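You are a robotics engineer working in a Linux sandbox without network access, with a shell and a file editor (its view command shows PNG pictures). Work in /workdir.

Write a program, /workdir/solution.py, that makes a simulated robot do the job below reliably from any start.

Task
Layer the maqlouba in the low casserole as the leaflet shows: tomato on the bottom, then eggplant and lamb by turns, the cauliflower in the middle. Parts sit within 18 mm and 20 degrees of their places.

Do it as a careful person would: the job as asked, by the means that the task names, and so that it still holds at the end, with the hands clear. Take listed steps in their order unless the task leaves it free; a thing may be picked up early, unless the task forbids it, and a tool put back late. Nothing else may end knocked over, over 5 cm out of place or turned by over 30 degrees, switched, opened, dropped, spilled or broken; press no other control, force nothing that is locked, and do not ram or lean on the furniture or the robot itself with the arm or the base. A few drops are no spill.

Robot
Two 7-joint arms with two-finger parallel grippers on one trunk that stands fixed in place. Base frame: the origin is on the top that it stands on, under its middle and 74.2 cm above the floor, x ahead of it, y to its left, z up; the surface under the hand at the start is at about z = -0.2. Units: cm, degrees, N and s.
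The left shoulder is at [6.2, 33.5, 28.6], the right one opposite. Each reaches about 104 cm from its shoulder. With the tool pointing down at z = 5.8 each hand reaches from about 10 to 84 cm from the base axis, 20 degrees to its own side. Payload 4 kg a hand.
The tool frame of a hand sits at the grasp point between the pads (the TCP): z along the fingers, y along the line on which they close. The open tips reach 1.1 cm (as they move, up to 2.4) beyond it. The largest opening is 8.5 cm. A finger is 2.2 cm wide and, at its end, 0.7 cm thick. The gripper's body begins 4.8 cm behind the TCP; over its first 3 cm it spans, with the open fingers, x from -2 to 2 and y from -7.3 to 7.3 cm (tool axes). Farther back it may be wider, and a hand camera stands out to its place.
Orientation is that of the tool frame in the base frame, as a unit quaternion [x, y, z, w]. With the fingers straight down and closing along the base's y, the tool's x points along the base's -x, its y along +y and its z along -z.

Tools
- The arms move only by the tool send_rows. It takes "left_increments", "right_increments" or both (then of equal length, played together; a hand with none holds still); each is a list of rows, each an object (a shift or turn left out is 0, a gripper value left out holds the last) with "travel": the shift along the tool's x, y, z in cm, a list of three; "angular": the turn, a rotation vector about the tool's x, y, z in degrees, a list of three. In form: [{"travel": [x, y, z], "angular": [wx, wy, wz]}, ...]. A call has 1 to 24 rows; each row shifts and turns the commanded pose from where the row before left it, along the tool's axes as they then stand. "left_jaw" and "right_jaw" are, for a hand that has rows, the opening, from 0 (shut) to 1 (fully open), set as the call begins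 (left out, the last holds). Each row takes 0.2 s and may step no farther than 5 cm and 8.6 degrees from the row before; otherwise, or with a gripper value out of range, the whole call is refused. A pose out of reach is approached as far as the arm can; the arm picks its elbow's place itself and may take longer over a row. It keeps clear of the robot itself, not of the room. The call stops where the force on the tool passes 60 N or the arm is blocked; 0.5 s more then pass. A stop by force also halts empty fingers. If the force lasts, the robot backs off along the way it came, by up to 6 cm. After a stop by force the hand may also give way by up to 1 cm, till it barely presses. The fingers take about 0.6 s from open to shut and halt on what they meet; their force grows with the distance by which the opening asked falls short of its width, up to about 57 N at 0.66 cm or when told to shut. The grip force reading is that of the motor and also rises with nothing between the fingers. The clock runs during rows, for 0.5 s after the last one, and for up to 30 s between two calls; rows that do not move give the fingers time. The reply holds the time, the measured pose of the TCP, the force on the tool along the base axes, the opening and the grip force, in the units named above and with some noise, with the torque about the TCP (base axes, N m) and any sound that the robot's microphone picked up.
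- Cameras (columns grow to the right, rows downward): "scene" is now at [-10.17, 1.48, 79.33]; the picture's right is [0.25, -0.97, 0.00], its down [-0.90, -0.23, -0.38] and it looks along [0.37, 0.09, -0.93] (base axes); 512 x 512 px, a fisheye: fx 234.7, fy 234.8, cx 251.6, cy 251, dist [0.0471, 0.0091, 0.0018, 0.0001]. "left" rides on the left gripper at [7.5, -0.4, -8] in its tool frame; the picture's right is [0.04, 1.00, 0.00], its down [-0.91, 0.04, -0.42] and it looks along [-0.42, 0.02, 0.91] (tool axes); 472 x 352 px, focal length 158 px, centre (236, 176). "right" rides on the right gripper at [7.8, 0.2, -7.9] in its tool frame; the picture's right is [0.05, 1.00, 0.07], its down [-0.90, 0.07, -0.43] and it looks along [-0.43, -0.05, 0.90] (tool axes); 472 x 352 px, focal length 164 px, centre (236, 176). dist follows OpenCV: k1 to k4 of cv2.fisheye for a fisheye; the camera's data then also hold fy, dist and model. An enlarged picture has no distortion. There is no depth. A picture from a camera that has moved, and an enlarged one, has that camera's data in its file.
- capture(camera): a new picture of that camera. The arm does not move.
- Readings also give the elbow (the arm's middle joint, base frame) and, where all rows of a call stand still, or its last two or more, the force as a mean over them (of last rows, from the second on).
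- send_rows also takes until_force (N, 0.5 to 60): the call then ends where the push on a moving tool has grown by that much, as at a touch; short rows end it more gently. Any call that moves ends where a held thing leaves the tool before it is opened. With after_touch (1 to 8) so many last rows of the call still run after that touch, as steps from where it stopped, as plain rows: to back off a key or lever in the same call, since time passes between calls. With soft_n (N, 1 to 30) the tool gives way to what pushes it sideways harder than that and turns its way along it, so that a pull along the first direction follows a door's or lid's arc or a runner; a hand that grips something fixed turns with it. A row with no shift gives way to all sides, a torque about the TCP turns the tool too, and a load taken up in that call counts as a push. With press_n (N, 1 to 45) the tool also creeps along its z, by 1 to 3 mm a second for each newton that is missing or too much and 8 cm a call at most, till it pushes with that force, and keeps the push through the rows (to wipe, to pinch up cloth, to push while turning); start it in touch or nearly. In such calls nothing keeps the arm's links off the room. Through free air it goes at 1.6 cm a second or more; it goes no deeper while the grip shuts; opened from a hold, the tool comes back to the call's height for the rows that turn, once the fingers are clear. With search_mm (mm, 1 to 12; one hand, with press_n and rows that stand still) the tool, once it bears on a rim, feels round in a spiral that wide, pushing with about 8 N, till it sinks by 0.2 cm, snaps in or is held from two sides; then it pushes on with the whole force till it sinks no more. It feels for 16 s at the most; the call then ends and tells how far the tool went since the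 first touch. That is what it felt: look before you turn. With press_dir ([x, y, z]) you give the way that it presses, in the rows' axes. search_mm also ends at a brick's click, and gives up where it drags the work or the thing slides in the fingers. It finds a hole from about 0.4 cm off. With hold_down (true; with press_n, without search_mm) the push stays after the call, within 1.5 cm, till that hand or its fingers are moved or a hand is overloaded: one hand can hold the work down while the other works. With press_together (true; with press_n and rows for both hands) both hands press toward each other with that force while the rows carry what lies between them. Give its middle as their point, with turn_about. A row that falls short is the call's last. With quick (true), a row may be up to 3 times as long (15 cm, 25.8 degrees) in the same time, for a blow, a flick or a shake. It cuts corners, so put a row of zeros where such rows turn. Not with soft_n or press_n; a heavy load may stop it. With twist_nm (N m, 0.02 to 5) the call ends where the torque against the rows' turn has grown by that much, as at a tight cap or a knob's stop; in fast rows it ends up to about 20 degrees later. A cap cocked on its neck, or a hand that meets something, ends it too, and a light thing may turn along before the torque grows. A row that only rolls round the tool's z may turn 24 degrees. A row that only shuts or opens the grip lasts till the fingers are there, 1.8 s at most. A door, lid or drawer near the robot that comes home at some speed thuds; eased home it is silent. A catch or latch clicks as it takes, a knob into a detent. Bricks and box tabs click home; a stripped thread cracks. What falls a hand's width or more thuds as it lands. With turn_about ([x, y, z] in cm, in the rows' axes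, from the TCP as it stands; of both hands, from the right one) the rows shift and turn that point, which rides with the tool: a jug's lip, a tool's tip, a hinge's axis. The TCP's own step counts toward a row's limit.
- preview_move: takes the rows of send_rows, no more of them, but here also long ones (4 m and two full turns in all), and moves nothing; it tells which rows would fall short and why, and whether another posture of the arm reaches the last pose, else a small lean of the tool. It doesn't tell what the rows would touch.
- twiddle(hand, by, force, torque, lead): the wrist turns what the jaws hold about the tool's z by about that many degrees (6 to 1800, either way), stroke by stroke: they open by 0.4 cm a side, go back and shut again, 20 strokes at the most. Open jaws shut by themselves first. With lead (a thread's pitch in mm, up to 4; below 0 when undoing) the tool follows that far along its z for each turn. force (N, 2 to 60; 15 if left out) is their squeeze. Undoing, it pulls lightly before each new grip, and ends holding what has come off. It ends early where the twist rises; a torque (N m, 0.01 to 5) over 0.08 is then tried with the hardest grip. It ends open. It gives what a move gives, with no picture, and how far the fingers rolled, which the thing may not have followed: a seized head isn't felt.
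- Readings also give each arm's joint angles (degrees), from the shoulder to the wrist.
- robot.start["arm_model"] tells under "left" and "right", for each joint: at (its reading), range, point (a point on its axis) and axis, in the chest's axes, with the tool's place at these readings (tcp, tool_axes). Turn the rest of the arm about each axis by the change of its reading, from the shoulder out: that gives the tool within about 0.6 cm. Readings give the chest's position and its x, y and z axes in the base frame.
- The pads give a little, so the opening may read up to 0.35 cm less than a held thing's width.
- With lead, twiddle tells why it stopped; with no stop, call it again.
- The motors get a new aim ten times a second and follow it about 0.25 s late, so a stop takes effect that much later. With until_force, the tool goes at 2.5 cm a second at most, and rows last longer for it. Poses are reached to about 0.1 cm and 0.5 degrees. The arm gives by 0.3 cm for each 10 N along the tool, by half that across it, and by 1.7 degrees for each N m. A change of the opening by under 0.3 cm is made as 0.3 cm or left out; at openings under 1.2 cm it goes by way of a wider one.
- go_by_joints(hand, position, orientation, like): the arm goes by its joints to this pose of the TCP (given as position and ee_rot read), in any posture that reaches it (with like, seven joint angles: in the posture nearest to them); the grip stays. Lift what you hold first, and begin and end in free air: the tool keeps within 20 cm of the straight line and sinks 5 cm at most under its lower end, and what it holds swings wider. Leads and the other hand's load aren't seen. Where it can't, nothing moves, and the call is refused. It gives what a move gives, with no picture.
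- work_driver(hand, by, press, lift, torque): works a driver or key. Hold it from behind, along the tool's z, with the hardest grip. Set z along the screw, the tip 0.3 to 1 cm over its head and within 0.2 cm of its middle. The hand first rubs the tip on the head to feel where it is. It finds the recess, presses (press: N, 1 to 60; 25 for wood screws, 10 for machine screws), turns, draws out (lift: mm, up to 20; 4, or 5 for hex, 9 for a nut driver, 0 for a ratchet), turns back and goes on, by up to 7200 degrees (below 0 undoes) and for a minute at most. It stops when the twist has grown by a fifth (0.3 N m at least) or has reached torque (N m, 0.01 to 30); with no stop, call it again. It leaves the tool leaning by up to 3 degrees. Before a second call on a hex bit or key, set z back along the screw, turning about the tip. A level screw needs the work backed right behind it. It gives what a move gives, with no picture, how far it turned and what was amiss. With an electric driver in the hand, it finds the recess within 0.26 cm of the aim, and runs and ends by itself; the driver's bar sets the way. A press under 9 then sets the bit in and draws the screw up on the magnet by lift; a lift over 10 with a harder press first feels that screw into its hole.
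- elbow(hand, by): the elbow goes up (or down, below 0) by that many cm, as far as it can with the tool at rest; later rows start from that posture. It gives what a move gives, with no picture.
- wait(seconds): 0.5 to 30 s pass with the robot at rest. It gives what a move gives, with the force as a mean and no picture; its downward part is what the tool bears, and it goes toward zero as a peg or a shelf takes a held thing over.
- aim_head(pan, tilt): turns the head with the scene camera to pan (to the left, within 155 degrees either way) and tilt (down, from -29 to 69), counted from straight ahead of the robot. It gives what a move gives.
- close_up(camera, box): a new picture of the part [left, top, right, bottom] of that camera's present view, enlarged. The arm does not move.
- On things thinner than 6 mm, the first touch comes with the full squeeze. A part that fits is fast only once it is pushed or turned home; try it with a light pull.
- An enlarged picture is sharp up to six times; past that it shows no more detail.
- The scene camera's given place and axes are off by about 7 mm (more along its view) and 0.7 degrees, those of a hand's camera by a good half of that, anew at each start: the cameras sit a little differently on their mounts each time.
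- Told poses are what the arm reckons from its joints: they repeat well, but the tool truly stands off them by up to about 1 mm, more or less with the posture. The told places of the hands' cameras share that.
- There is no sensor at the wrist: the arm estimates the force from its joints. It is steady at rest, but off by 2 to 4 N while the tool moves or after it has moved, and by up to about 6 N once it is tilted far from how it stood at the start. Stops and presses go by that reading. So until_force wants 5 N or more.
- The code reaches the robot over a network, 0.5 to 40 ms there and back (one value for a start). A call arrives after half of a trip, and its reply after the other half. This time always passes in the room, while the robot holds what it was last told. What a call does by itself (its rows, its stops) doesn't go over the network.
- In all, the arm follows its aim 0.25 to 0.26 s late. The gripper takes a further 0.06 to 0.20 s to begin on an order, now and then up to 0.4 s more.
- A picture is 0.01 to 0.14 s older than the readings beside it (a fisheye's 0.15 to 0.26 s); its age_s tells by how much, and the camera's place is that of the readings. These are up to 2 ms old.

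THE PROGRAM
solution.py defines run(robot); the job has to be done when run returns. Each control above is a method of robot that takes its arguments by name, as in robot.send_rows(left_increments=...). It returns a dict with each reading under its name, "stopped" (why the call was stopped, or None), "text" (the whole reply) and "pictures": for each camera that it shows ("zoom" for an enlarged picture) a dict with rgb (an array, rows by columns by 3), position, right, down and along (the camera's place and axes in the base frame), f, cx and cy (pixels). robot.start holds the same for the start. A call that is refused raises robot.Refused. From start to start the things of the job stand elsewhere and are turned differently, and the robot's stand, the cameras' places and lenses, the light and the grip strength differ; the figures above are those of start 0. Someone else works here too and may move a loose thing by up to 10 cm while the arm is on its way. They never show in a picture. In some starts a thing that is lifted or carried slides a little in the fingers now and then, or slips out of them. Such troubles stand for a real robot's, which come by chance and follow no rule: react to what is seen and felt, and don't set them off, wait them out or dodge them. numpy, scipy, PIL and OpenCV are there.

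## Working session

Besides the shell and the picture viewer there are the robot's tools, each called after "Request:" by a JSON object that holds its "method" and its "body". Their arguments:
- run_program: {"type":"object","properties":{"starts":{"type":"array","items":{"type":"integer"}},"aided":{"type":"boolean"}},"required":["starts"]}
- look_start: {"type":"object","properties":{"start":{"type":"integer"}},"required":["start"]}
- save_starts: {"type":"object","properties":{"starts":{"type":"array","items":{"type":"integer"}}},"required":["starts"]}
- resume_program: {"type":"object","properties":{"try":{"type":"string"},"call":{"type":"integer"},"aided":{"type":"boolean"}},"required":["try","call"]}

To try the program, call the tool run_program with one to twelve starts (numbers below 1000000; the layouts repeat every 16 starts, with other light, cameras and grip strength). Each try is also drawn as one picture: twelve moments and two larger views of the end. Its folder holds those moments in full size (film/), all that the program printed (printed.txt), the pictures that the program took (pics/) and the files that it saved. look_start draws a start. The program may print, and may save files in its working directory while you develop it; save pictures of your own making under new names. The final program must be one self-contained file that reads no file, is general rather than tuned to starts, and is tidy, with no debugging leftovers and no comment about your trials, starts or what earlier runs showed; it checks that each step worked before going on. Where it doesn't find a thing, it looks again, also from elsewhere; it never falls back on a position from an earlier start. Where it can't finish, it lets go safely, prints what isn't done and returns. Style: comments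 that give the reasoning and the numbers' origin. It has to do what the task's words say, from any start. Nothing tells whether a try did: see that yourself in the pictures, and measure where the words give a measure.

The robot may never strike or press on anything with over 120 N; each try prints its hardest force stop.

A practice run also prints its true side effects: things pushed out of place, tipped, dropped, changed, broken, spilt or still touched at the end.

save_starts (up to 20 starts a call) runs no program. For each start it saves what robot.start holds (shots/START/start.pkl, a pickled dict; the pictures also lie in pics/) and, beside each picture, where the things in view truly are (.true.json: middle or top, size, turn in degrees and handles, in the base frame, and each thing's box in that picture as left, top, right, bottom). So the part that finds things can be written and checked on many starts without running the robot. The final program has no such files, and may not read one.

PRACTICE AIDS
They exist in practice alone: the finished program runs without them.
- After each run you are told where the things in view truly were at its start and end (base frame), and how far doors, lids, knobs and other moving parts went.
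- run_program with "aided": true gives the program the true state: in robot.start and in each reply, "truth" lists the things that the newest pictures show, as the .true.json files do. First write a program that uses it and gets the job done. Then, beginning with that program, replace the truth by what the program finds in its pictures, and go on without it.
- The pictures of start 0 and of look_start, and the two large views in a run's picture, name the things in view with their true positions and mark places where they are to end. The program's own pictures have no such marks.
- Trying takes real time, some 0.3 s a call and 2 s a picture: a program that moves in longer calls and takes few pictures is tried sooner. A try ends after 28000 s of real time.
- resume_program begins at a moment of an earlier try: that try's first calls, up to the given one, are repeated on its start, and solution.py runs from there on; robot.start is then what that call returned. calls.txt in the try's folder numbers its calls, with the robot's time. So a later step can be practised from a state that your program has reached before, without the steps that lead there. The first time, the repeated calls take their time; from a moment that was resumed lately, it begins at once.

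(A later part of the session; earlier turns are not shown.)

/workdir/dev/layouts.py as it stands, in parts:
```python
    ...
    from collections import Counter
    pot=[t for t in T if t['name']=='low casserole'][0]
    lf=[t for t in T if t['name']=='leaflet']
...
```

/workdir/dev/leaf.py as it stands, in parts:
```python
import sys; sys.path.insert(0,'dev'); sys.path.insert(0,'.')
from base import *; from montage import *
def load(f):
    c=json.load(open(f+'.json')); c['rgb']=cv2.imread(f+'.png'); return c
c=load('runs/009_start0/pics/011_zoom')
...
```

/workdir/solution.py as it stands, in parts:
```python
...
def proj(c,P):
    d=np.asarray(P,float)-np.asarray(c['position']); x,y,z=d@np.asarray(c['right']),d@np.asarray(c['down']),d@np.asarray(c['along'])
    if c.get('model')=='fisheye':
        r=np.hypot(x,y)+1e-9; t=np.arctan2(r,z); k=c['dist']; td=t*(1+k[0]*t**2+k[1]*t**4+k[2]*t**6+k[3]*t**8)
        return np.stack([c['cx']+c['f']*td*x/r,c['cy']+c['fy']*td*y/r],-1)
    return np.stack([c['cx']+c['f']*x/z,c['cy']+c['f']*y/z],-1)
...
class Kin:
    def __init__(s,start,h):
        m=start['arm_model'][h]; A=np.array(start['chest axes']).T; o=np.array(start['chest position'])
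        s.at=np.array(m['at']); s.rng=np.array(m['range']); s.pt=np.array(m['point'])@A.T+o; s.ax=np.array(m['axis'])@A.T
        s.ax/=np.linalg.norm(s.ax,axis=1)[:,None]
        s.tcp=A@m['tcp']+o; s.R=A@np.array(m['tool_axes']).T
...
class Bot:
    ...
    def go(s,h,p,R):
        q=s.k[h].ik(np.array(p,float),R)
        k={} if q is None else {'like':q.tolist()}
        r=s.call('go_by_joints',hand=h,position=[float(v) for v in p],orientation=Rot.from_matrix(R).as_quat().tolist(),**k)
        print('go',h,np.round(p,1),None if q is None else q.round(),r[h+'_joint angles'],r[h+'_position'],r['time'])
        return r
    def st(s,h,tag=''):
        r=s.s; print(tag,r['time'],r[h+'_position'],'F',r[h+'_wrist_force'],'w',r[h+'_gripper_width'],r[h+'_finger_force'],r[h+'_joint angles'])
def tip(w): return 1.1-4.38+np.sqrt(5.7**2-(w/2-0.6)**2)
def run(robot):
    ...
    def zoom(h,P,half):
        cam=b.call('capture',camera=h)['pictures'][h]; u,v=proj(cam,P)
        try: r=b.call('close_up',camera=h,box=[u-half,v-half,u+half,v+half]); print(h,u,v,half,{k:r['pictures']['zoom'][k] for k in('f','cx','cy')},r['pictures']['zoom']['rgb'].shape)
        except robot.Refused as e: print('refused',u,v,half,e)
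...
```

```bash
cd /workdir; cat > src/a_head.py <<'E'
"""Layer the maqlouba in the low casserole, in the order and pattern of the leaflet.

The head camera finds the casserole, the leaflet and the food. Each hand camera is then
calibrated on the casserole's rim. Piece by piece, a hand looks from two sides, fits the piece's
shape, picks the grasp with most room, grips softly, checks how the piece sits in the fingers
and where the casserole stands, lays the piece down and looks whether it lies in its place.

Lengths are in cm, angles in degrees and forces in N, in the base frame unless stated otherwise.
"""
from dataclasses import dataclass, field, replace

import cv2
import numpy as np
from scipy import ndimage
from scipy.optimize import least_squares
from scipy.spatial.transform import Rotation

# --------------------------------------------------------------------------------------------
# The things. Casserole and food share one scale, which is measured on the rim; these are their
# sizes at scale 1.
# --------------------------------------------------------------------------------------------
RIM_RADIUS = 12.35
RIM_WIDTH = 0.5
POT_HEIGHT = 8.43
HANDLE_REACH = 15.9        # from the casserole's axis
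HANDLE_HALF_WIDTH = 4.2
SIZES = {'tomato': (5.51, 5.51, 1.23), 'eggplant': (5.93, 5.93, 1.54),
         'lamb': (4.88, 3.90, 3.19), 'cauliflower': (4.32, 4.32, 3.33)}
BOARD_THICKNESS = 1.25
LEAFLET_WIDTH, LEAFLET_LENGTH = 42.0, 29.7      # an A3 sheet
LEAFLET_LEAN, LEAFLET_DEPTH = 27.0, 19.3        # it leans back on a stand of this depth

# The leaflet's steps 2 to 6: the kind, its distance from the middle as a share of the rim's
# radius, and its bearings from the far handle, as measured in the drawing "from above".
STEPS = (('tomato', 0.0, (0,)),
         ('tomato', 0.546, (30, 90, 150, 210, 270, 330)),
         ('eggplant', 0.513, (0, 120, 240)),
         ('lamb', 0.476, (60, 180, 300)),
         ('cauliflower', 0.0, (0,)))

UP = np.array([0.0, 0.0, 1.0])
FINGERS_DOWN = np.diag([1.0, -1.0, -1.0])       # tool axes with the camera toward +x


class Setback(Exception):
    """A step didn't work; the job can go on after another look."""


# --------------------------------------------------------------------------------------------
# Geometry
# --------------------------------------------------------------------------------------------
def norm(v):
    return np.linalg.norm(v, axis=-1)


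def unit(v):
    return v / (norm(v)[..., None] + 1e-12)


def dot(a, b):
    return np.sum(a * b, axis=-1)


def wrap(angle, period=360.0):
    return (angle + period / 2) % period - period / 2


def heading(angle):
    """Level unit vectors with the given bearings."""
    angle = np.radians(angle)
    return np.stack([np.cos(angle), np.sin(angle), np.zeros_like(angle)], axis=-1)


def bearing(v):
    return np.degrees(np.arctan2(v[..., 1], v[..., 0]))


def angle_between(a, b):
    return np.degrees(np.arctan2(norm(np.cross(a, b)), dot(a, b)))


def angle_about(axis, a, b):
    """The signed angle from a to b, both at right angles to the axis."""
    return np.degrees(np.arctan2(dot(axis, np.cross(a, b)), dot(a, b)))


def turn(vector):
    """Rotation matrices from rotation vectors."""
    vector = np.array(vector, float)
    matrices = Rotation.from_rotvec(vector.reshape(-1, 3), degrees=True).as_matrix()
    return matrices.reshape(vector.shape + (3,))


def turn_vector(matrix):
    return Rotation.from_matrix(matrix).as_rotvec(degrees=True)


def turn_about(axis, angle):
    return turn(np.asarray(angle, float)[..., None] * axis)


def swing(a, b):
    """The shortest rotation vector that takes direction a to direction b."""
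    return unit(np.cross(a, b)) * angle_between(a, b)[..., None]


def grid(*ranges):
    """Every combination of the given values, as one flat array for each range."""
    return [values.ravel() for values in np.meshgrid(*ranges, indexing='ij')]


@dataclass
class View:
    """A picture with its camera; the columns of `axes` are right, down and along."""
    rgb: np.ndarray
    position: np.ndarray
    axes: np.ndarray
    focal: float
    centre: np.ndarray
    fisheye: np.ndarray = None

    @classmethod
    def of(cls, picture):
        axes = np.column_stack([picture[name] for name in ('right', 'down', 'along')])
        return cls(np.asarray(picture['rgb']), np.array(picture['position'], float), axes,
                   picture['f'], np.array([picture['cx'], picture['cy']]) - 0.5,
                   picture['dist'] if picture.get('model') == 'fisheye' else None)

    def corrected(self, error):
        """The same view with the camera shifted (error[:3]) and turned (error[3:]) in its axes."""
        return replace(self, position=self.position + self.axes @ error[:3],
                       axes=self.axes @ turn(error[3:]))

    def project(self, points):
        local = (points - self.position) @ self.axes
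        if self.fisheye is None:
            return self.centre + self.focal * local[..., :2] / np.maximum(local[..., 2:], 0.1)
        angle = np.arctan2(norm(local[..., :2]), local[..., 2])
        angle = angle * np.polyval([*self.fisheye[::-1], 1.0], angle ** 2)
        return self.centre + self.focal * unit(local[..., :2]) * angle[..., None]

    def rays(self, pixels):
        local = (pixels - self.centre) / self.focal
        return unit(local @ self.axes[:, :2].T + self.axes[:, 2])

    def shows(self, points):
        pixels = self.project(points)
        return np.all((pixels >= 1) & (pixels <= np.array(self.rgb.shape[1::-1]) - 2), axis=-1)

    def sample(self, image, points):
        """The image's values where a two-dimensional array of points appears."""
        return cv2.remap(image, self.project(points).astype(np.float32), None, cv2.INTER_LINEAR,
                         borderMode=cv2.BORDER_REPLICATE)

    def box_round(self, points):
        size = np.array(self.rgb.shape[1::-1])
        pixels = self.project(points)
        low = np.clip(pixels.min(axis=0), 0, size - 40)
        high = np.clip(pixels.max(axis=0), low + 40, size)
        return [int(value) for value in (*low, *high)]


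E
cat > src/b_arm.py <<'E'
# --------------------------------------------------------------------------------------------
# The arms
# --------------------------------------------------------------------------------------------
FULL_OPENING = 8.5
TOUCH_FORCE = 6.0       # just over the 2 to 4 N by which the force estimate errs in motion


def tip_reach(opening):
    """How far the fingertips stand beyond the TCP: they swing on 5.7 cm links, from 1.1 cm when
    open to 2.4 cm when shut."""
    return np.sqrt(5.7 ** 2 - (opening / 2 - 0.6) ** 2) - 3.28


class Arm:
    """One arm with its gripper and camera. A pose is a position and a matrix of tool axes."""

    def __init__(self, robot, side):
        self.robot, self.side = robot, side
        start = robot.start
        model = start['arm_model'][side]
        joints = np.array(model['point']) + start['chest position']
        self.shoulder = np.array([*joints[0, :2], joints[1, 2]])
        self.upper_arm = norm(joints[3] - joints[1])
        self.forearm = norm(joints[5] - joints[3])
        self.hand = norm(np.array(model['tcp']) - model['point'][5])
        self.readings = start
        self.position, self.axes = self.measured_pose()     # the commanded pose
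        # The camera in the tool frame, and the error of that mounting once it is known.
        view = View.of(start['pictures'][side])
        self.mount = replace(view, position=(view.position - self.position) @ self.axes,
                             axes=self.axes.T @ view.axes)
        self.camera_error = np.zeros(6)

    def read(self, name):
        return np.array(self.readings[f'{self.side}_{name}'], float)

    def measured_pose(self):
        return self.read('position'), Rotation.from_quat(self.read('ee_rot')).as_matrix()

    def posture(self, position, axes):
        """Wrist, elbow and the angles of joints 5 to 7 with the elbow straight above the line
        from shoulder to wrist, which is near what the arm picks itself."""
        along = axes[..., 2]
        wrist = position - self.hand * along
        span = norm(wrist - self.shoulder)[..., None]
        toward = (wrist - self.shoulder) / span
        hinge = unit(np.cross(UP, toward))
        ahead = (self.upper_arm ** 2 + span ** 2 - self.forearm ** 2) / (2 * span)
        rise = np.sqrt(np.maximum(self.upper_arm ** 2 - ahead ** 2, 0))
        elbow = self.shoulder + ahead * toward + rise * np.cross(toward, hinge)
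        forearm = unit(wrist - elbow)
        wrist_hinge = unit(np.cross(forearm, along))
        return (wrist, elbow, angle_about(forearm, hinge, wrist_hinge),
                angle_between(forearm, along), angle_about(along, -axes[..., 1], wrist_hinge))

    def to_polar(self, position, axes, roll_near=None):
        """A pose as the wrist's distance and bearing from the shoulder's axis, the TCP's height,
        and the tool's lean (two numbers) and roll as seen along that bearing. Straight lines in
        these numbers go round the arm's own foot and keep joint 7 away from its stop."""
        offset = position - self.hand * axes[:, 2] - self.shoulder
        local = turn_about(UP, -bearing(offset)) @ axes
        lean = swing(-UP, local[:, 2])
        if roll_near is None:
            roll_near = self.posture(position, axes)[4]
        roll = roll_near + wrap(bearing(turn(-lean) @ local[:, 0]) - roll_near)
        return np.array([norm(offset[:2]), bearing(offset), position[2], *lean[:2], roll])

    def from_polar(self, polar):
        distance, direction, height, lean_x, lean_y, roll = np.moveaxis(polar, -1, 0)
        lean = turn(np.stack([lean_x, lean_y, np.zeros_like(roll)], axis=-1))
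        axes = turn_about(UP, direction) @ lean @ turn_about(UP, roll) @ FINGERS_DOWN
        position = (self.shoulder + distance[..., None] * heading(direction)
                    + self.hand * axes[..., 2])
        position[..., 2] = height
        return position, axes

    def polar(self):
        return self.to_polar(self.position, self.axes, self.read('joint angles')[6])

    def rows(self, poses):
        position, axes = self.position, self.axes
        rows = []
        for next_position, next_axes in poses:
            rows.append({'travel': ((next_position - position) @ axes).tolist(),
                         'angular': turn_vector(axes.T @ next_axes).tolist()})
            position, axes = next_position, next_axes
        return rows

    def can_follow(self, poses):
        reply = self.robot.preview_move(**{f'{self.side}_increments': self.rows(poses)})
        return 'fall short' not in reply['text']

    def follow(self, poses, opening=None, **options):
        """Go through the poses, one a row; return why the arm stopped early, or None."""
        if opening is not None:
            options[f'{self.side}_jaw'] = float(np.clip(opening / FULL_OPENING, 0, 1))
        for first in range(0, len(poses), 24):
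            part = poses[first:first + 24]
            self.readings = self.robot.send_rows(
                **{f'{self.side}_increments': self.rows(part)}, **options)
            position, axes = self.measured_pose()
            stopped = self.readings['stopped']
            if not stopped and norm(position - part[-1][0]) > 1.0:
                stopped = 'the arm fell short'
            self.position, self.axes = (position, axes) if stopped else part[-1]
            if stopped:
                return stopped
        return None

    def line(self, position, axes=None, step=2.0):
        """Poses along a straight line from the commanded pose, at most `step` and 6 degrees
        apart."""
        shift = position - self.position
        twist = np.zeros(3) if axes is None else turn_vector(self.axes.T @ axes)
        count = int(max(norm(shift) / step, norm(twist) / 6.0)) + 1
        return [(self.position + share * shift, self.axes @ turn(share * twist))
                for share in np.arange(1, count + 1) / count]

    def curve(self, corners, step=3.0):
        """Poses through corners in polar form, at most `step` and 7 degrees apart. The first and
        last rows are short, so that a held piece isn't jerked and pictures after it are sharp."""
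        dense = np.concatenate([np.linspace(a, b, 60) for a, b in zip(corners, corners[1:])])
        position, axes = self.from_polar(dense)
        twist = norm(turn_vector(np.swapaxes(axes[:-1], 1, 2) @ axes[1:]))
        rows = np.cumsum([0, *np.maximum(norm(np.diff(position, axis=0)) / step, twist / 7.0)])
        lengths = np.array([0.3, 0.6, *[1.0] * max(int(rows[-1]), 0), 0.6, 0.3, 0.1, 0.0])
        marks = np.cumsum(lengths) / lengths.sum() * rows[-1]
        polar = np.column_stack([np.interp(marks, rows, column) for column in dense.T])
        return list(zip(*self.from_polar(polar)))

    def set_jaws(self, opening):
        """Returns the width and the grip force that result."""
        self.follow([(self.position, self.axes)], opening)
        return float(self.read('gripper_width')), float(self.read('finger_force'))

    def told_view(self, points=None):
        """A picture, enlarged on the points if any are given, with the camera as it is told."""
        if points is None:
            return View.of(self.robot.capture(camera=self.side)['pictures'][self.side])
        box = self.mount.box_round((points - self.position) @ self.axes)
        return View.of(self.robot.close_up(camera=self.side, box=box)['pictures']['zoom'])

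    def view(self, points=None):
        return self.told_view(points).corrected(self.camera_error)


E
cat > dev/collect1.py <<'E'
import pickle,time
def ring(c,r): return np.asarray(c)+r*heading(np.arange(0,360,30.))
def run(robot):
    t0=time.time()
    truth=[]
    def note(r):
        for t in r.get('truth') or []:
            if not any(u['name']==t['name'] and norm(np.subtract(u['centre'],t['centre']))<2 for u in truth): truth.append(t)
    for n in ('capture','close_up'):
        def mk(f):
            def g(**k):
                r=f(**k); note(r); return r
            return g
        setattr(robot,n,mk(getattr(robot,n)))
    note(robot.start)
    pot=[t for t in truth if t['name']=='low casserole'][0]; pc=np.array(pot['centre'])*[1,1,0]; yaw=pot['yaw']+90
    arms=[Arm(robot,s) for s in('left','right')]
    out={}
    def go(a,*corners):
        s=a.follow(a.curve([a.polar(),*corners]))
        print(a.side,s,a.position.round(1),a.read('position'),a.read('joint angles'),np.round(a.posture(a.position,a.axes)[2:]),a.read('elbow'))
    def park(a,known=True):
        sg=1 if a.side=='left' else -1
        th=sg*np.clip(sg*bearing(pc-a.shoulder)+60,0,60) if known else sg*5
        up=a.polar(); up[2]=max(up[2],34); up[0]=min(up[0],50)
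        go(a,up,np.array([15,th,48,0,0,0.]))
    for a in arms[::-1]: park(a,False)
    robot.aim_head(pan=-10,tilt=60)
    out['scene']=sc=View.of(robot.capture(camera='scene')['pictures']['scene'])
    for a in arms: park(a)
    def sz(P): return View.of(robot.close_up(camera='scene',box=sc.box_round(P))['pictures']['zoom'])
    out['pot']=sz(ring(pc+[0,0,8],21))
    out['leaflet']=sz(ring(pc+heading(yaw)*24+[0,0,13],27))
    out['tiles']=[sz(ring(pc+heading(yaw)*x+heading(yaw+90)*y,25)) for x in(-19,17) for y in(-40,0,40)]
    for a in arms:
        sg=1 if a.side=='left' else -1
        out[a.side+'_wide']=a.view()
        out[a.side+'_tiles']=[a.view(ring([x,y*sg,0],22)) for x,y in ((12,52),(14,12))]
    for a in arms:
        out[a.side+'_pot']=[]
        for roll,hgt,back in ((0,42,0),(-90,30,3),(0,27,4),(90,30,3)):
            d=bearing(pc-a.shoulder); far=norm((pc-a.shoulder)[:2])
            lean=np.clip((far-(42 if hgt>35 else 52))*2,0,45)
            R=turn_about(heading(d+90),-lean)@turn_about(UP,d+roll)@FINGERS_DOWN
            p=pc+[0,0,8]-R[:,2]*(hgt-8)-R[:,0]*back
            go(a,a.to_polar(p,R))
            out[a.side+'_pot'].append((a.told_view(ring(pc+[0,0,8],17)),a.measured_pose()))
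        park(a)
    out['truth']=truth
    def plain(o):
        if isinstance(o,View): return dict(o.__dict__,isview=1)
        if isinstance(o,dict): return {k:plain(v) for k,v in o.items()}
        if isinstance(o,(list,tuple)): return [plain(v) for v in o]
        return o
    pickle.dump(plain(out),open('survey.pkl','wb'))
    print('\n'*3,' '*3000,len(truth),time.time()-t0)
E
cat src/a_head.py src/b_arm.py dev/collect1.py > solution.py
```

```text
(no output)
```

Request:
{"method": "run_program", "body": {"starts": [1,14], "aided": true}}

```text
start 1: the program ran to its end; ended at 44 s after 40 calls; force stops 0; side effects: none; picture: runs/010_start1/film.png
truly, at the start (base frame, cm): low casserole middle [39.2, -27.9, 3.5], turned -91.0 degrees; tomato slice middle [30.4, -45.2, 1.2], turned -149.0 degrees; tomato slice middle [15.1, -48.6, 0.0], turned 174.0 degrees; tomato slice middle [28.7, -76.0, 0.0], turned 11.0 degrees; tomato slice middle [43.9, -62.9, 1.2], turned 41.0 degrees; tomato slice middle [32.0, -61.3, 1.2], turned -97.0 degrees; tomato slice middle [24.1, -5.6, 1.2], turned -102.0 degrees; tomato slice middle [51.8, -59.5, 1.2], turned 25.0 degrees; eggplant slice middle [50.2, -47.3, 1.4], turned 56.0 degrees; lamb chunk middle [17.5, -9.7, 1.0], turned -80.0 degrees; eggplant slice middle [52.0, 7.2, 0.2], turned 44.0 degrees; lamb chunk middle [32.3, -3.8, 2.2], turned 52.0 degrees; eggplant slice middle [47.4, -11.0, 1.3], turned 172.0 degrees; lamb chunk middle [28.4, 4.6, 2.2], turned 162.0 degrees; cauliflower floret middle [42.2, 13.3, 1.0], turned 69.0 degrees; white cutting board middle [40.9, -55.5, 0.0], turned -82.0 degrees
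truly, at the end (base frame, cm): low casserole middle [39.2, -27.9, 3.5], turned -91.0 degrees; tomato slice middle [30.4, -45.2, 1.2], turned -149.0 degrees; tomato slice middle [15.1, -48.6, 0.0], turned 174.0 degrees; tomato slice middle [28.7, -76.0, 0.0], turned 11.0 degrees; tomato slice middle [43.9, -62.9, 1.2], turned 41.0 degrees; tomato slice middle [32.0, -61.3, 1.2], turned -97.0 degrees; tomato slice middle [24.1, -5.6, 1.2], turned -102.0 degrees; tomato slice middle [51.8, -59.5, 1.2], turned 25.0 degrees; eggplant slice middle [50.2, -47.3, 1.4], turned 56.0 degrees; lamb chunk middle [17.5, -9.7, 1.0], turned -80.0 degrees; eggplant slice middle [52.0, 7.2, 0.2], turned 44.0 degrees; lamb chunk middle [32.3, -3.8, 2.2], turned 52.0 degrees; eggplant slice middle [47.4, -11.0, 1.3], turned 172.0 degrees; lamb chunk middle [28.4, 4.6, 2.2], turned 162.0 degrees; cauliflower floret middle [42.2, 13.3, 1.0], turned 69.0 degrees; small serving board middle [37.5, -2.7, 0.0], turned -104.0 degrees
                                                                                                                                                                                                                                                                                                                                                                                                                                                                                                                                                                                                                                                                                                                                                                                                                                                                                                                                                                                                                                                                                                                                                                                                                                                                                                                                                                                                                            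                                                                                                                                                                                                                                                                                                                                                                                                                                                                                                                                                                                                                                                                                                                                                                                                                                                                                                                                                                                                                                                                                                                                                   18 35.76775336265564

start 14: the program ran to its end; ended at 45 s after 40 calls; force stops 0; side effects: none; picture: runs/010_start14/film.png
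truly, at the start (base frame, cm): low casserole middle [37.5, 8.4, 4.1], turned -93.0 degrees; tomato slice middle [39.6, 38.3, 1.6], turned 45.0 degrees; tomato slice middle [14.6, -12.8, 0.4], turned 79.0 degrees; tomato slice middle [16.4, -36.7, 0.4], turned -120.0 degrees; tomato slice middle [28.0, -14.6, 1.6], turned -81.0 degrees; tomato slice middle [32.2, -32.1, 1.6], turned 161.0 degrees; tomato slice middle [44.8, -14.0, 1.6], turned -72.0 degrees; tomato slice middle [48.8, -27.3, 1.6], turned 91.0 degrees; eggplant slice middle [49.7, 45.4, 0.6], turned 81.0 degrees; lamb chunk middle [19.7, 39.9, 1.4], turned -118.0 degrees; eggplant slice middle [18.4, 32.0, 0.6], turned -15.0 degrees; lamb chunk middle [56.3, 38.9, 1.4], turned -85.0 degrees; eggplant slice middle [39.3, -24.7, 1.7], turned 104.0 degrees; lamb chunk middle [37.3, 44.8, 1.4], turned 179.0 degrees; cauliflower floret middle [27.1, 46.3, 1.5], turned -3.0 degrees; leaflet middle [64.7, 7.4, 13.0], turned -93.0 degrees
truly, at the end (base frame, cm): low casserole middle [37.5, 8.4, 4.1], turned -93.0 degrees; tomato slice middle [39.6, 38.3, 1.6], turned 45.0 degrees; tomato slice middle [14.6, -12.8, 0.4], turned 79.0 degrees; tomato slice middle [16.4, -36.7, 0.4], turned -120.0 degrees; tomato slice middle [28.0, -14.6, 1.6], turned -81.0 degrees; tomato slice middle [32.2, -32.1, 1.6], turned 161.0 degrees; tomato slice middle [44.8, -14.0, 1.6], turned -72.0 degrees; tomato slice middle [48.8, -27.3, 1.6], turned 91.0 degrees; eggplant slice middle [49.7, 45.4, 0.6], turned 81.0 degrees; lamb chunk middle [19.7, 39.9, 1.4], turned -118.0 degrees; eggplant slice middle [18.4, 32.0, 0.6], turned -15.0 degrees; lamb chunk middle [56.3, 38.9, 1.4], turned -85.0 degrees; eggplant slice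 middle [39.3, -24.7, 1.7], turned 104.0 degrees; lamb chunk middle [37.3, 44.8, 1.4], turned 179.0 degrees; cauliflower floret middle [27.1, 46.3, 1.5], turned -3.0 degrees; small serving board middle [38.0, 33.3, 0.4], turned -93.0 degrees
                                                                                                                                                                                                                                                                                                                                                                                                                                                                                                                                                                                                                                                                                                                                                                                                                                                                                                                                                                                                                                                                                                                                                                                                                                                                                                                                                                                                                                                                                                                                                                                                                                                                                                                                                                                                                                                                                                                                                                                                                                                                                                                                                                                                                                              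                                                                                                                                                                                                                                                                                                                                 17 36.30944299697876
```

```bash
cd /workdir; for d in $(ls -d runs/*|tail -2); do cat $d/printed.txt | tr -s ' '; done
```

```text
right None [ 20.9 -34.3 48. ] [ 20.89 -34.35 48. ] [ 3. -20.5 4.2 90.1 1.5 110.2 -3.5] [ 0. 110. 0.] [ -8.69 -34.29 67.99]
left the arm fell short [36.2 19.1 40.5] [36.18 19.12 40.52] [ -23.2 49.2 -122.5 84.9 46.2 117.3 175.5] [ -0. 91. 124.] [34.31 46.8 56.52]
left the arm fell short [36. 19.2 40.5] [35.99 19.22 40.52] [ -23.4 49.2 -122.8 85.2 46. 117.4 175.6] [ -0. 91. 123.] [34.31 46.9 56.5 ]
right None [ 15.4 -44.7 48. ] [ 15.31 -44.76 47.97] [-13. -22.9 17.2 90.5 7.4 111.3 -19.5] [ 0. 110. 0.] [ -9.9 -29.89 67.4 ]
left the arm fell short [35.9 18.8 40.2] [35.89 18.82 40.22] [ -22.4 50. -123.9 86.2 47. 117.5 175.1] [ 0. 90. 123.] [34.91 46.6 55.98]
left the arm fell short [35.9 18.5 39.9] [35.87 18.51 39.91] [ -22.1 50.5 -124.3 86.9 47.4 117.1 175.8] [ -0. 89. 121.] [35.19 46.49 55.7 ]
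left the arm fell short [35.9 18.1 39.6] [35.89 18.09 39.58] [ -20.7 51.8 -125.6 88. 48.8 117.6 175.3] [ -0. 87. 121.] [36.11 45.98 54.99]
left the arm fell short [36.4 15.8 38.6] [36.45 15.83 38.55] [ -16.2 54.5 -127.1 89.6 53.1 117.6 175.5] [ -0. 83. 119.] [38.18 44.01 53.41]
left the arm fell short [36.3 16. 38.5] [36.32 16.02 38.54] [ -16.7 54.4 -127.3 90. 52.8 117.5 175.2] [ -0. 83. 119.] [38.11 44.21 53.49]
right None [ 39.2 -27.9 42. ] [ 39.15 -27.88 41.95] [10.3 2.9 2. 82.9 -0.1 94.2 0.4] [ 0. 94. -0.] [ 8.21 -33.1 70.58]
right None [ 38.7 -24.9 30. ] [ 38.72 -24.95 29.95] [ 16. 5.2 2.6 102.5 -0.2 72.5 -94.3] [ 0. 72. -95.] [ 9.81 -32.5 70.52]
right None [ 35.2 -28.5 27. ] [ 35.3 -28.54 26.95] [ 9.3 1.2 0.8 112.7 0. 66.2 0.3] [-0. 66. -0.] [ 7. -33.39 70.62]
right None [ 39.7 -30.9 30. ] [ 39.67 -30.9 29.97] [ 3.000e+00 5.100e+00 -4.000e-01 1.026e+02 1.000e-01 7.210e+01
 9.520e+01] [ 0. 72. 95.] [ 9.81 -33.3 70.51]
right None [ 15.4 -44.7 48. ] [ 15.36 -44.72 47.92] [-31.9 -21. 9.5 90.4 3.5 110.3 -9.5] [ 0. 110. 0.] [ -6.99 -25.6 67.92]



 18 35.76775336265564
right None [ 20.9 -34.3 48. ] [ 20.9 -34.33 47.94] [-89.7 -30.9 -28.2 89.4 -16. 117.5 52.2] [ -0. 110. 0.] [ 5.3 -11.11 64.51]
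left the arm fell short [35.5 26.3 39.9] [35.54 26.31 39.88] [ -37.2 50.3 -127.1 90.1 43.8 117.4 175.3] [ -0. 90. 119.] [30.61 53.6 55.9 ]
left the arm fell short [35.4 26.3 39.9] [35.42 26.3 39.86] [ -37.2 50.2 -127.3 90.2 43.7 117.4 175.5] [ -0. 90. 118.] [30.6 53.57 55.9 ]
right None [ 20.9 -34.9 48. ] [ 20.85 -34.91 47.94] [-90.4 -30.5 -28.1 89.4 -15.8 117.2 51.2] [ -0. 110. 0.] [ 5.52 -11.41 64.69]
left the arm fell short [35.3 26.1 39.7] [35.32 26.11 39.68] [ -37. 50.4 -127.5 90.9 43.8 117.1 175.7] [ -0. 90. 118.] [30.7 53.6 55.81]
left the arm fell short [35.2 26. 39.5] [35.19 25.95 39.52] [ -36.3 51. -128.1 91.3 44.1 117.5 175.3] [ -0. 89. 117.] [31.2 53.4 55.51]
left the arm fell short [35.1 25.6 39.2] [35.13 25.6 39.15] [ -35.5 52. -129.2 92.3 44.7 117.3 175.5] [ -1. 88. 115.] [31.78 53.41 54.91]
left the arm fell short [35.2 24.9 38.8] [35.17 24.93 38.82] [ -33.8 52.7 -129.2 92.7 45.2 117.4 175.2] [ -0. 87. 115.] [32.7 52.79 54.5 ]
left the arm fell short [35.1 25.1 38.7] [35.08 25.08 38.71] [ -33.9 52.9 -129.5 93.1 45.2 117.5 175.4] [ -0. 87. 115.] [32.7 52.9 54.3]
right None [30.4 -0.9 39.9] [30.42 -0.84 39.78] [-67.5 -42.5 -56.7 94.1 -53.7 97.5 54.5] [ 0. 67. 0.] [-5.79 -6.7 59.2 ]
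right None [35.1 10.2 30. ] [35.13 10.19 29.84] [-91.9 -52.6 -89.9 66.4 -54.8 104.1 -54.3] [ -0. 82. -93.] [ 5.9 0.78 53.59]
right None [35.1 5.2 27. ] [35.09 5.24 26.82] [ -91.1 -42. -105.2 79.7 -40.1 87.8 35.4] [-0. 74. 0.] [ 5.19 -4.4 59.4 ]
right None [39.9 6.6 30. ] [39.87 6.57 29.88] [-106.6 -37.1 -127.3 66.9 -28.5 88.6 115.9] [ 0. 82. 93.] [11.9 -7.88 61.8 ]
right None [ 20.9 -34.9 48. ] [ 20.78 -34.87 47.93] [-78.1 -27.5 -26.6 89.5 -13.2 114.9 41. ] [ -0. 110. 0.] [ 1.4 -13.89 65.81]



 17 36.30944299697876
```

```bash
cd /workdir; python3 - <<'E'
import re
s=open('src/b_arm.py').read()
s=s.replace("""        self.readings = start
""","""        # The arms are mirror images: joints 1, 3, 5 and 7 count in opposite senses.
        self.sense = np.sign(model['axis'][0][2])
        self.readings = start
""")
s=s.replace("self.read('joint angles')[6])","self.sense * self.read('joint angles')[6])")
open('src/b_arm.py','w').write(s)
s=open('dev/collect1.py').read()
s=s.replace("def run(robot):\n","import sys\ndef run(robot):\n    sys.stdout=open('log.txt','w',buffering=1); np.set_printoptions(suppress=True,linewidth=200)\n")
a=s.index("    def park("); b=s.index("    robot.aim_head")
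s=s[:a]+'''    def park(a,known=True):
        sg=1 if a.side=='left' else -1
        th=sg*np.clip(sg*bearing(pc-a.shoulder)+60,0,60)
        go(a,np.array([32,th,20,0,0,0.]))
    for a in arms[::-1]:
        up=a.polar(); up[2]=max(up[2],33); up[0]=min(up[0],50)
        go(a,up,np.array([40,0,33,0,0,0.]))
        a.readings=robot.elbow(hand=a.side,by=20); print('elbow',a.read('joint angles'),a.read('elbow'),a.readings['stopped'])
        go(a,np.array([18,0,47,0,0,0.]))
'''+s[b:]
s=s.replace("    for a in arms: park(a)\n","")
s=s.replace("for a in arms[::-1]:","for a in sorted(arms,key=lambda a:-abs(a.polar()[1])*(a.polar()[1]*a.sense>0)):")
s=s.replace("    for a in arms:\n        out[a.side+'_pot']=[]","    for a in arms:\n        go(a,np.array([34,0,25,0,0,0.])); park(a)\n    for a in arms:\n        out[a.side+'_pot']=[]")
s=s.replace("((0,42,0),","((0,38,0),").replace("'\\n'*3,' '*3000,","")
open('dev/collect1.py','w').write(s)
E
cat src/a_head.py src/b_arm.py dev/collect1.py > solution.py
```

```text
(no output)
```

Request:
{"method": "run_program", "body": {"starts": [1,14], "aided": true}}

```text
start 1: the program ran to its end; ended at 84 s after 47 calls; force stops 0; side effects: none; picture: runs/011_start1/film.png
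truly, at the start (base frame, cm): low casserole middle [39.2, -27.9, 3.5], turned -91.0 degrees; tomato slice middle [30.4, -45.2, 1.2], turned -149.0 degrees; tomato slice middle [15.1, -48.6, 0.0], turned 174.0 degrees; tomato slice middle [28.7, -76.0, 0.0], turned 11.0 degrees; tomato slice middle [43.9, -62.9, 1.2], turned 41.0 degrees; tomato slice middle [32.0, -61.3, 1.2], turned -97.0 degrees; tomato slice middle [24.1, -5.6, 1.2], turned -102.0 degrees; tomato slice middle [51.8, -59.5, 1.2], turned 25.0 degrees; eggplant slice middle [50.2, -47.3, 1.4], turned 56.0 degrees; lamb chunk middle [17.5, -9.7, 1.0], turned -80.0 degrees; eggplant slice middle [52.0, 7.2, 0.2], turned 44.0 degrees; lamb chunk middle [32.3, -3.8, 2.2], turned 52.0 degrees; eggplant slice middle [47.4, -11.0, 1.3], turned 172.0 degrees; lamb chunk middle [28.4, 4.6, 2.2], turned 162.0 degrees; cauliflower floret middle [42.2, 13.3, 1.0], turned 69.0 degrees; white cutting board middle [40.9, -55.5, 0.0], turned -82.0 degrees
truly, at the end (base frame, cm): low casserole middle [39.2, -27.9, 3.5], turned -91.0 degrees; tomato slice middle [30.4, -45.2, 1.2], turned -149.0 degrees; tomato slice middle [15.1, -48.6, 0.0], turned 174.0 degrees; tomato slice middle [28.7, -76.0, 0.0], turned 11.0 degrees; tomato slice middle [43.9, -62.9, 1.2], turned 41.0 degrees; tomato slice middle [32.0, -61.3, 1.2], turned -97.0 degrees; tomato slice middle [24.1, -5.6, 1.2], turned -102.0 degrees; tomato slice middle [51.8, -59.5, 1.2], turned 25.0 degrees; eggplant slice middle [50.2, -47.3, 1.4], turned 56.0 degrees; lamb chunk middle [17.5, -9.7, 1.0], turned -80.0 degrees; eggplant slice middle [52.0, 7.2, 0.2], turned 44.0 degrees; lamb chunk middle [32.3, -3.8, 2.2], turned 52.0 degrees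; eggplant slice middle [47.4, -11.0, 1.3], turned 172.0 degrees; lamb chunk middle [28.4, 4.6, 2.2], turned 162.0 degrees; cauliflower floret middle [42.2, 13.3, 1.0], turned 69.0 degrees; white cutting board middle [40.9, -55.5, 0.0], turned -82.0 degrees

start 14: the program ran to its end; ended at 84 s after 47 calls; force stops 0; side effects: none; picture: runs/011_start14/film.png
truly, at the start (base frame, cm): low casserole middle [37.5, 8.4, 4.1], turned -93.0 degrees; tomato slice middle [39.6, 38.3, 1.6], turned 45.0 degrees; tomato slice middle [14.6, -12.8, 0.4], turned 79.0 degrees; tomato slice middle [16.4, -36.7, 0.4], turned -120.0 degrees; tomato slice middle [28.0, -14.6, 1.6], turned -81.0 degrees; tomato slice middle [32.2, -32.1, 1.6], turned 161.0 degrees; tomato slice middle [44.8, -14.0, 1.6], turned -72.0 degrees; tomato slice middle [48.8, -27.3, 1.6], turned 91.0 degrees; eggplant slice middle [49.7, 45.4, 0.6], turned 81.0 degrees; lamb chunk middle [19.7, 39.9, 1.4], turned -118.0 degrees; eggplant slice middle [18.4, 32.0, 0.6], turned -15.0 degrees; lamb chunk middle [56.3, 38.9, 1.4], turned -85.0 degrees; eggplant slice middle [39.3, -24.7, 1.7], turned 104.0 degrees; lamb chunk middle [37.3, 44.8, 1.4], turned 179.0 degrees; cauliflower floret middle [27.1, 46.3, 1.5], turned -3.0 degrees; leaflet middle [64.7, 7.4, 13.0], turned -93.0 degrees
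truly, at the end (base frame, cm): low casserole middle [37.5, 8.4, 4.1], turned -93.0 degrees; tomato slice middle [39.6, 38.3, 1.6], turned 45.0 degrees; tomato slice middle [14.6, -12.8, 0.4], turned 79.0 degrees; tomato slice middle [16.4, -36.7, 0.4], turned -120.0 degrees; tomato slice middle [28.0, -14.6, 1.6], turned -81.0 degrees; tomato slice middle [32.2, -32.1, 1.6], turned 161.0 degrees; tomato slice middle [44.8, -14.0, 1.6], turned -72.0 degrees; tomato slice middle [48.8, -27.3, 1.6], turned 91.0 degrees; eggplant slice middle [49.7, 45.4, 0.6], turned 81.0 degrees; lamb chunk middle [19.7, 39.9, 1.4], turned -118.0 degrees; eggplant slice middle [18.4, 32.0, 0.6], turned -15.0 degrees; lamb chunk middle [56.3, 38.9, 1.4], turned -85.0 degrees; eggplant slice middle [39.3, -24.7, 1.7], turned 104.0 degrees; lamb chunk middle [37.3, 44.8, 1.4], turned 179.0 degrees; cauliflower floret middle [27.1, 46.3, 1.5], turned -3.0 degrees; small serving board middle [38.0, 33.3, 0.4], turned -93.0 degrees
```

```bash
cd /workdir; for d in $(ls -d runs/*|tail -2); do cat $d/log.txt | tr -s ' ' | sed 's/\[[^]]*\] //'; done
```

```text
left None [46.02 32.98 32.85] [ 34.4 14.5 45.3 89.5 -10.6 80.2 11.9] [ 0. 79. 0.] [15.49 27.41 69.2 ]
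elbow [15.09 32.21 69.69] None
left None [23.96 33.02 46.81] [ 10.2 -17.3 6.2 90.6 1.8 106.4 -3.7] [ 0. 107. 0.] [-6.08 35.71 68.81]
right None [ 45.99 -33.01 33. ] [-14.9 13.4 -19. 87.7 4.5 79.4 -4.5] [ 0. 79. 0.] [ 15.1 -36.01 69.6 ]
elbow [ 15.1 -36.01 69.6 ] None
right None [ 24.01 -32.95 46.96] [-21.4 -17.2 -11.9 89.8 -3.6 106.8 8.8] [ 0. 107. 0.] [ -5.91 -28.9 68.69]
left None [40.01 33. 24.79] [ 8. 8.1 9.5 109.4 -1.6 62.5 2.3] [ 0. 63. 0.] [12.01 32.69 70.19]
left None [38.02 33. 19.82] [ 7.6 9.6 9.2 118.3 -2. 52.1 2.8] [ 0. 53. 0.] [13.09 32.59 70.1 ]
right None [ 40.05 -32.97 24.93] [-16.3 9.3 -18.7 108.3 3.4 63. -3.8] [ 0. 63. 0.] [ 12.1 -35.42 70.1 ]
right None [ 26.04 -58.03 19.93] [-45.9 9.6 6.7 118. -1.7 52.5 2.4] [-0. 53. -0.] [ 10.61 -38.49 70.11]
left None [29.05 -9.29 29.06] [ 42.9 3.1 -19. 125.6 9. 6.7 -8.4] [-0. 7. -0.] [ 7.89 31.99 70.59]
left None [ 35.85 -15.55 25.96] [ 28. 23. -39.2 104.1 33.3 25.6 64.7] [ -6. 23. -100.] [20.49 26.1 67.49]
left None [ 32.51 -15.57 21.18] [ 56.2 20.7 -6.6 112.4 11.5 12.4 -10.4] [-0. 13. -0.] [14.7 21. 67.99]
left None [ 30.59 -18.35 25.88] [ 82.1 18.4 21.3 105.9 -13.4 22.4 -81.2] [ 6. 23. 100.] [ 8.4 19.69 68.37]
left None [38.18 32.91 19.9 ] [ 25.3 10.2 29.5 118.6 -6.2 52.5 7.8] [ 0. 53. 0.] [13.31 30.3 69.9 ]
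right None [ 39.21 -27.87 37.91] [-10.8 3.6 -20.7 89.8 1.2 86.6 -1.3] [ 0. 87. -0.] [ 8.3 -34.02 70.6 ]
right None [ 38.73 -24.92 29.86] [ -1.6 6. -17. 102.2 1.9 72.3 -97.1] [ 0. 72. -95.] [ 10.2 -33.7 70.39]
right None [ 35.25 -28.55 26.83] [ -9.4 1.9 -18.1 112.3 0.4 65.9 0. ] [-0. 66. -0.] [ 7.1 -33.8 70.59]
right None [ 39.7 -30.84 29.89] [-20.6 6.6 -26.6 101.9 2.9 72.2 92.2] [ 0. 72. 95.] [ 10.01 -35.19 70.4 ]
right None [ 26.03 -57.93 19.85] [-42.3 9.7 10.6 118.2 -2.3 52.4 3. ] [-0. 53. -0.] [ 10.98 -38.29 69.99]
17 57.61312985420227
left None [46.03 32.98 33. ] [-2.8 12.5 -3.4 88. 0.8 79.4 -0.5] [ 0. 80. 0.] [15.1 34. 69.71]
elbow [15.1 34. 69.71] None
left None [24.01 33.04 46.91] [ -4.1 -16.8 -2.1 90.1 -0.6 106.5 2. ] [ 0. 107. 0.] [-6.2 32.7 68.92]
right None [ 45.94 -33.02 32.99] [-27.9 15.9 -37. 87.1 9.7 80.4 -9.6] [ 0. 79. 0.] [ 15.51 -38.8 69.18]
elbow [ 15.11 -34.4 69.61] None
right None [ 24. -32.96 46.96] [ -7.1 -16.7 -3.9 89.9 -1.1 106.7 3.2] [ 0. 107. 0.] [ -6.1 -32. 68.88]
left None [40.04 33.03 24.93] [ -3.1 8.3 -3.3 108.8 0.6 62.8 -0.3] [ 0. 63. 0.] [11.99 33.89 70.2 ]
left None [35.78 45. 19.89] [-16.2 9.8 7.1 117.9 -1.7 52.5 2.5] [ 0. 53. -0.] [12.79 35.5 70.01]
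right None [ 40.01 -32.98 24.9 ] [ -5.3 8.5 -6. 108.7 1.1 62.9 -1. ] [ 0. 63. 0.] [ 12.12 -34.11 70.18]
right None [ 37.77 -37.04 19.91] [ -9.7 9.8 -2.6 117.8 0.6 52.4 -0.2] [ 0. 53. 0.] [ 12.99 -34.7 70. ]
left None [37.56 8.43 37.9 ] [ 22.2 12.8 -20.4 79.5 4.6 88.3 -4.6] [ 0. 88. 0.] [14.6 30.1 69.69]
left None [39.38 10.75 29.89] [ 8.3 16.6 -33.5 91.5 9.4 74.8 84.7] [ -0. 74. -94.] [17.6 32. 68.99]
left None [34.39 10.87 26.81] [ 20.9 10.9 -20. 102.6 3.9 67.3 -4. ] [-0. 67. -0.] [13.42 30.79 69.89]
left None [35.71 6.02 29.9 ] [ 35.6 14. -8.2 92.1 2. 74.1 -96. ] [ 0. 74. 94.] [14.51 27.6 69.39]
left None [35.79 45.01 19.84] [-15.2 9.7 8.3 118.1 -2.1 52.3 2.9] [ 0. 53. -0.] [12.8 35.39 70.01]
right None [31.26 0.24 36.1 ] [ 22.5 1.3 -30.7 98.9 1.1 60. -0.7] [-0. 60. -0.] [ 6.8 -33.3 70.71]
right None [35.12 10.18 29.91] [ 47.8 30.8 -14.7 67.4 7.7 82.7 -98.7] [ -0. 82. -93.] [ 20.8 -17.52 64.8 ]
right None [35.09 5.24 26.91] [ 30.2 29.7 -36.7 80.2 17.7 75.9 -15.2] [-0. 74. 0.] [ 24.08 -23.3 65.29]
right None [39.84 6.56 29.93] [ 21.8 40.5 -58.1 66.6 33.3 89.1 69.4] [ 0. 82. 93.] [ 31.3 -23.8 60.91]
right None [ 37.63 -37.07 19.87] [-27.9 11. -23.5 117.6 5.4 52.3 -6.1] [ 0. 53. 0.] [ 12.6 -37.23 69.9 ]
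18 57.7126669883728
```

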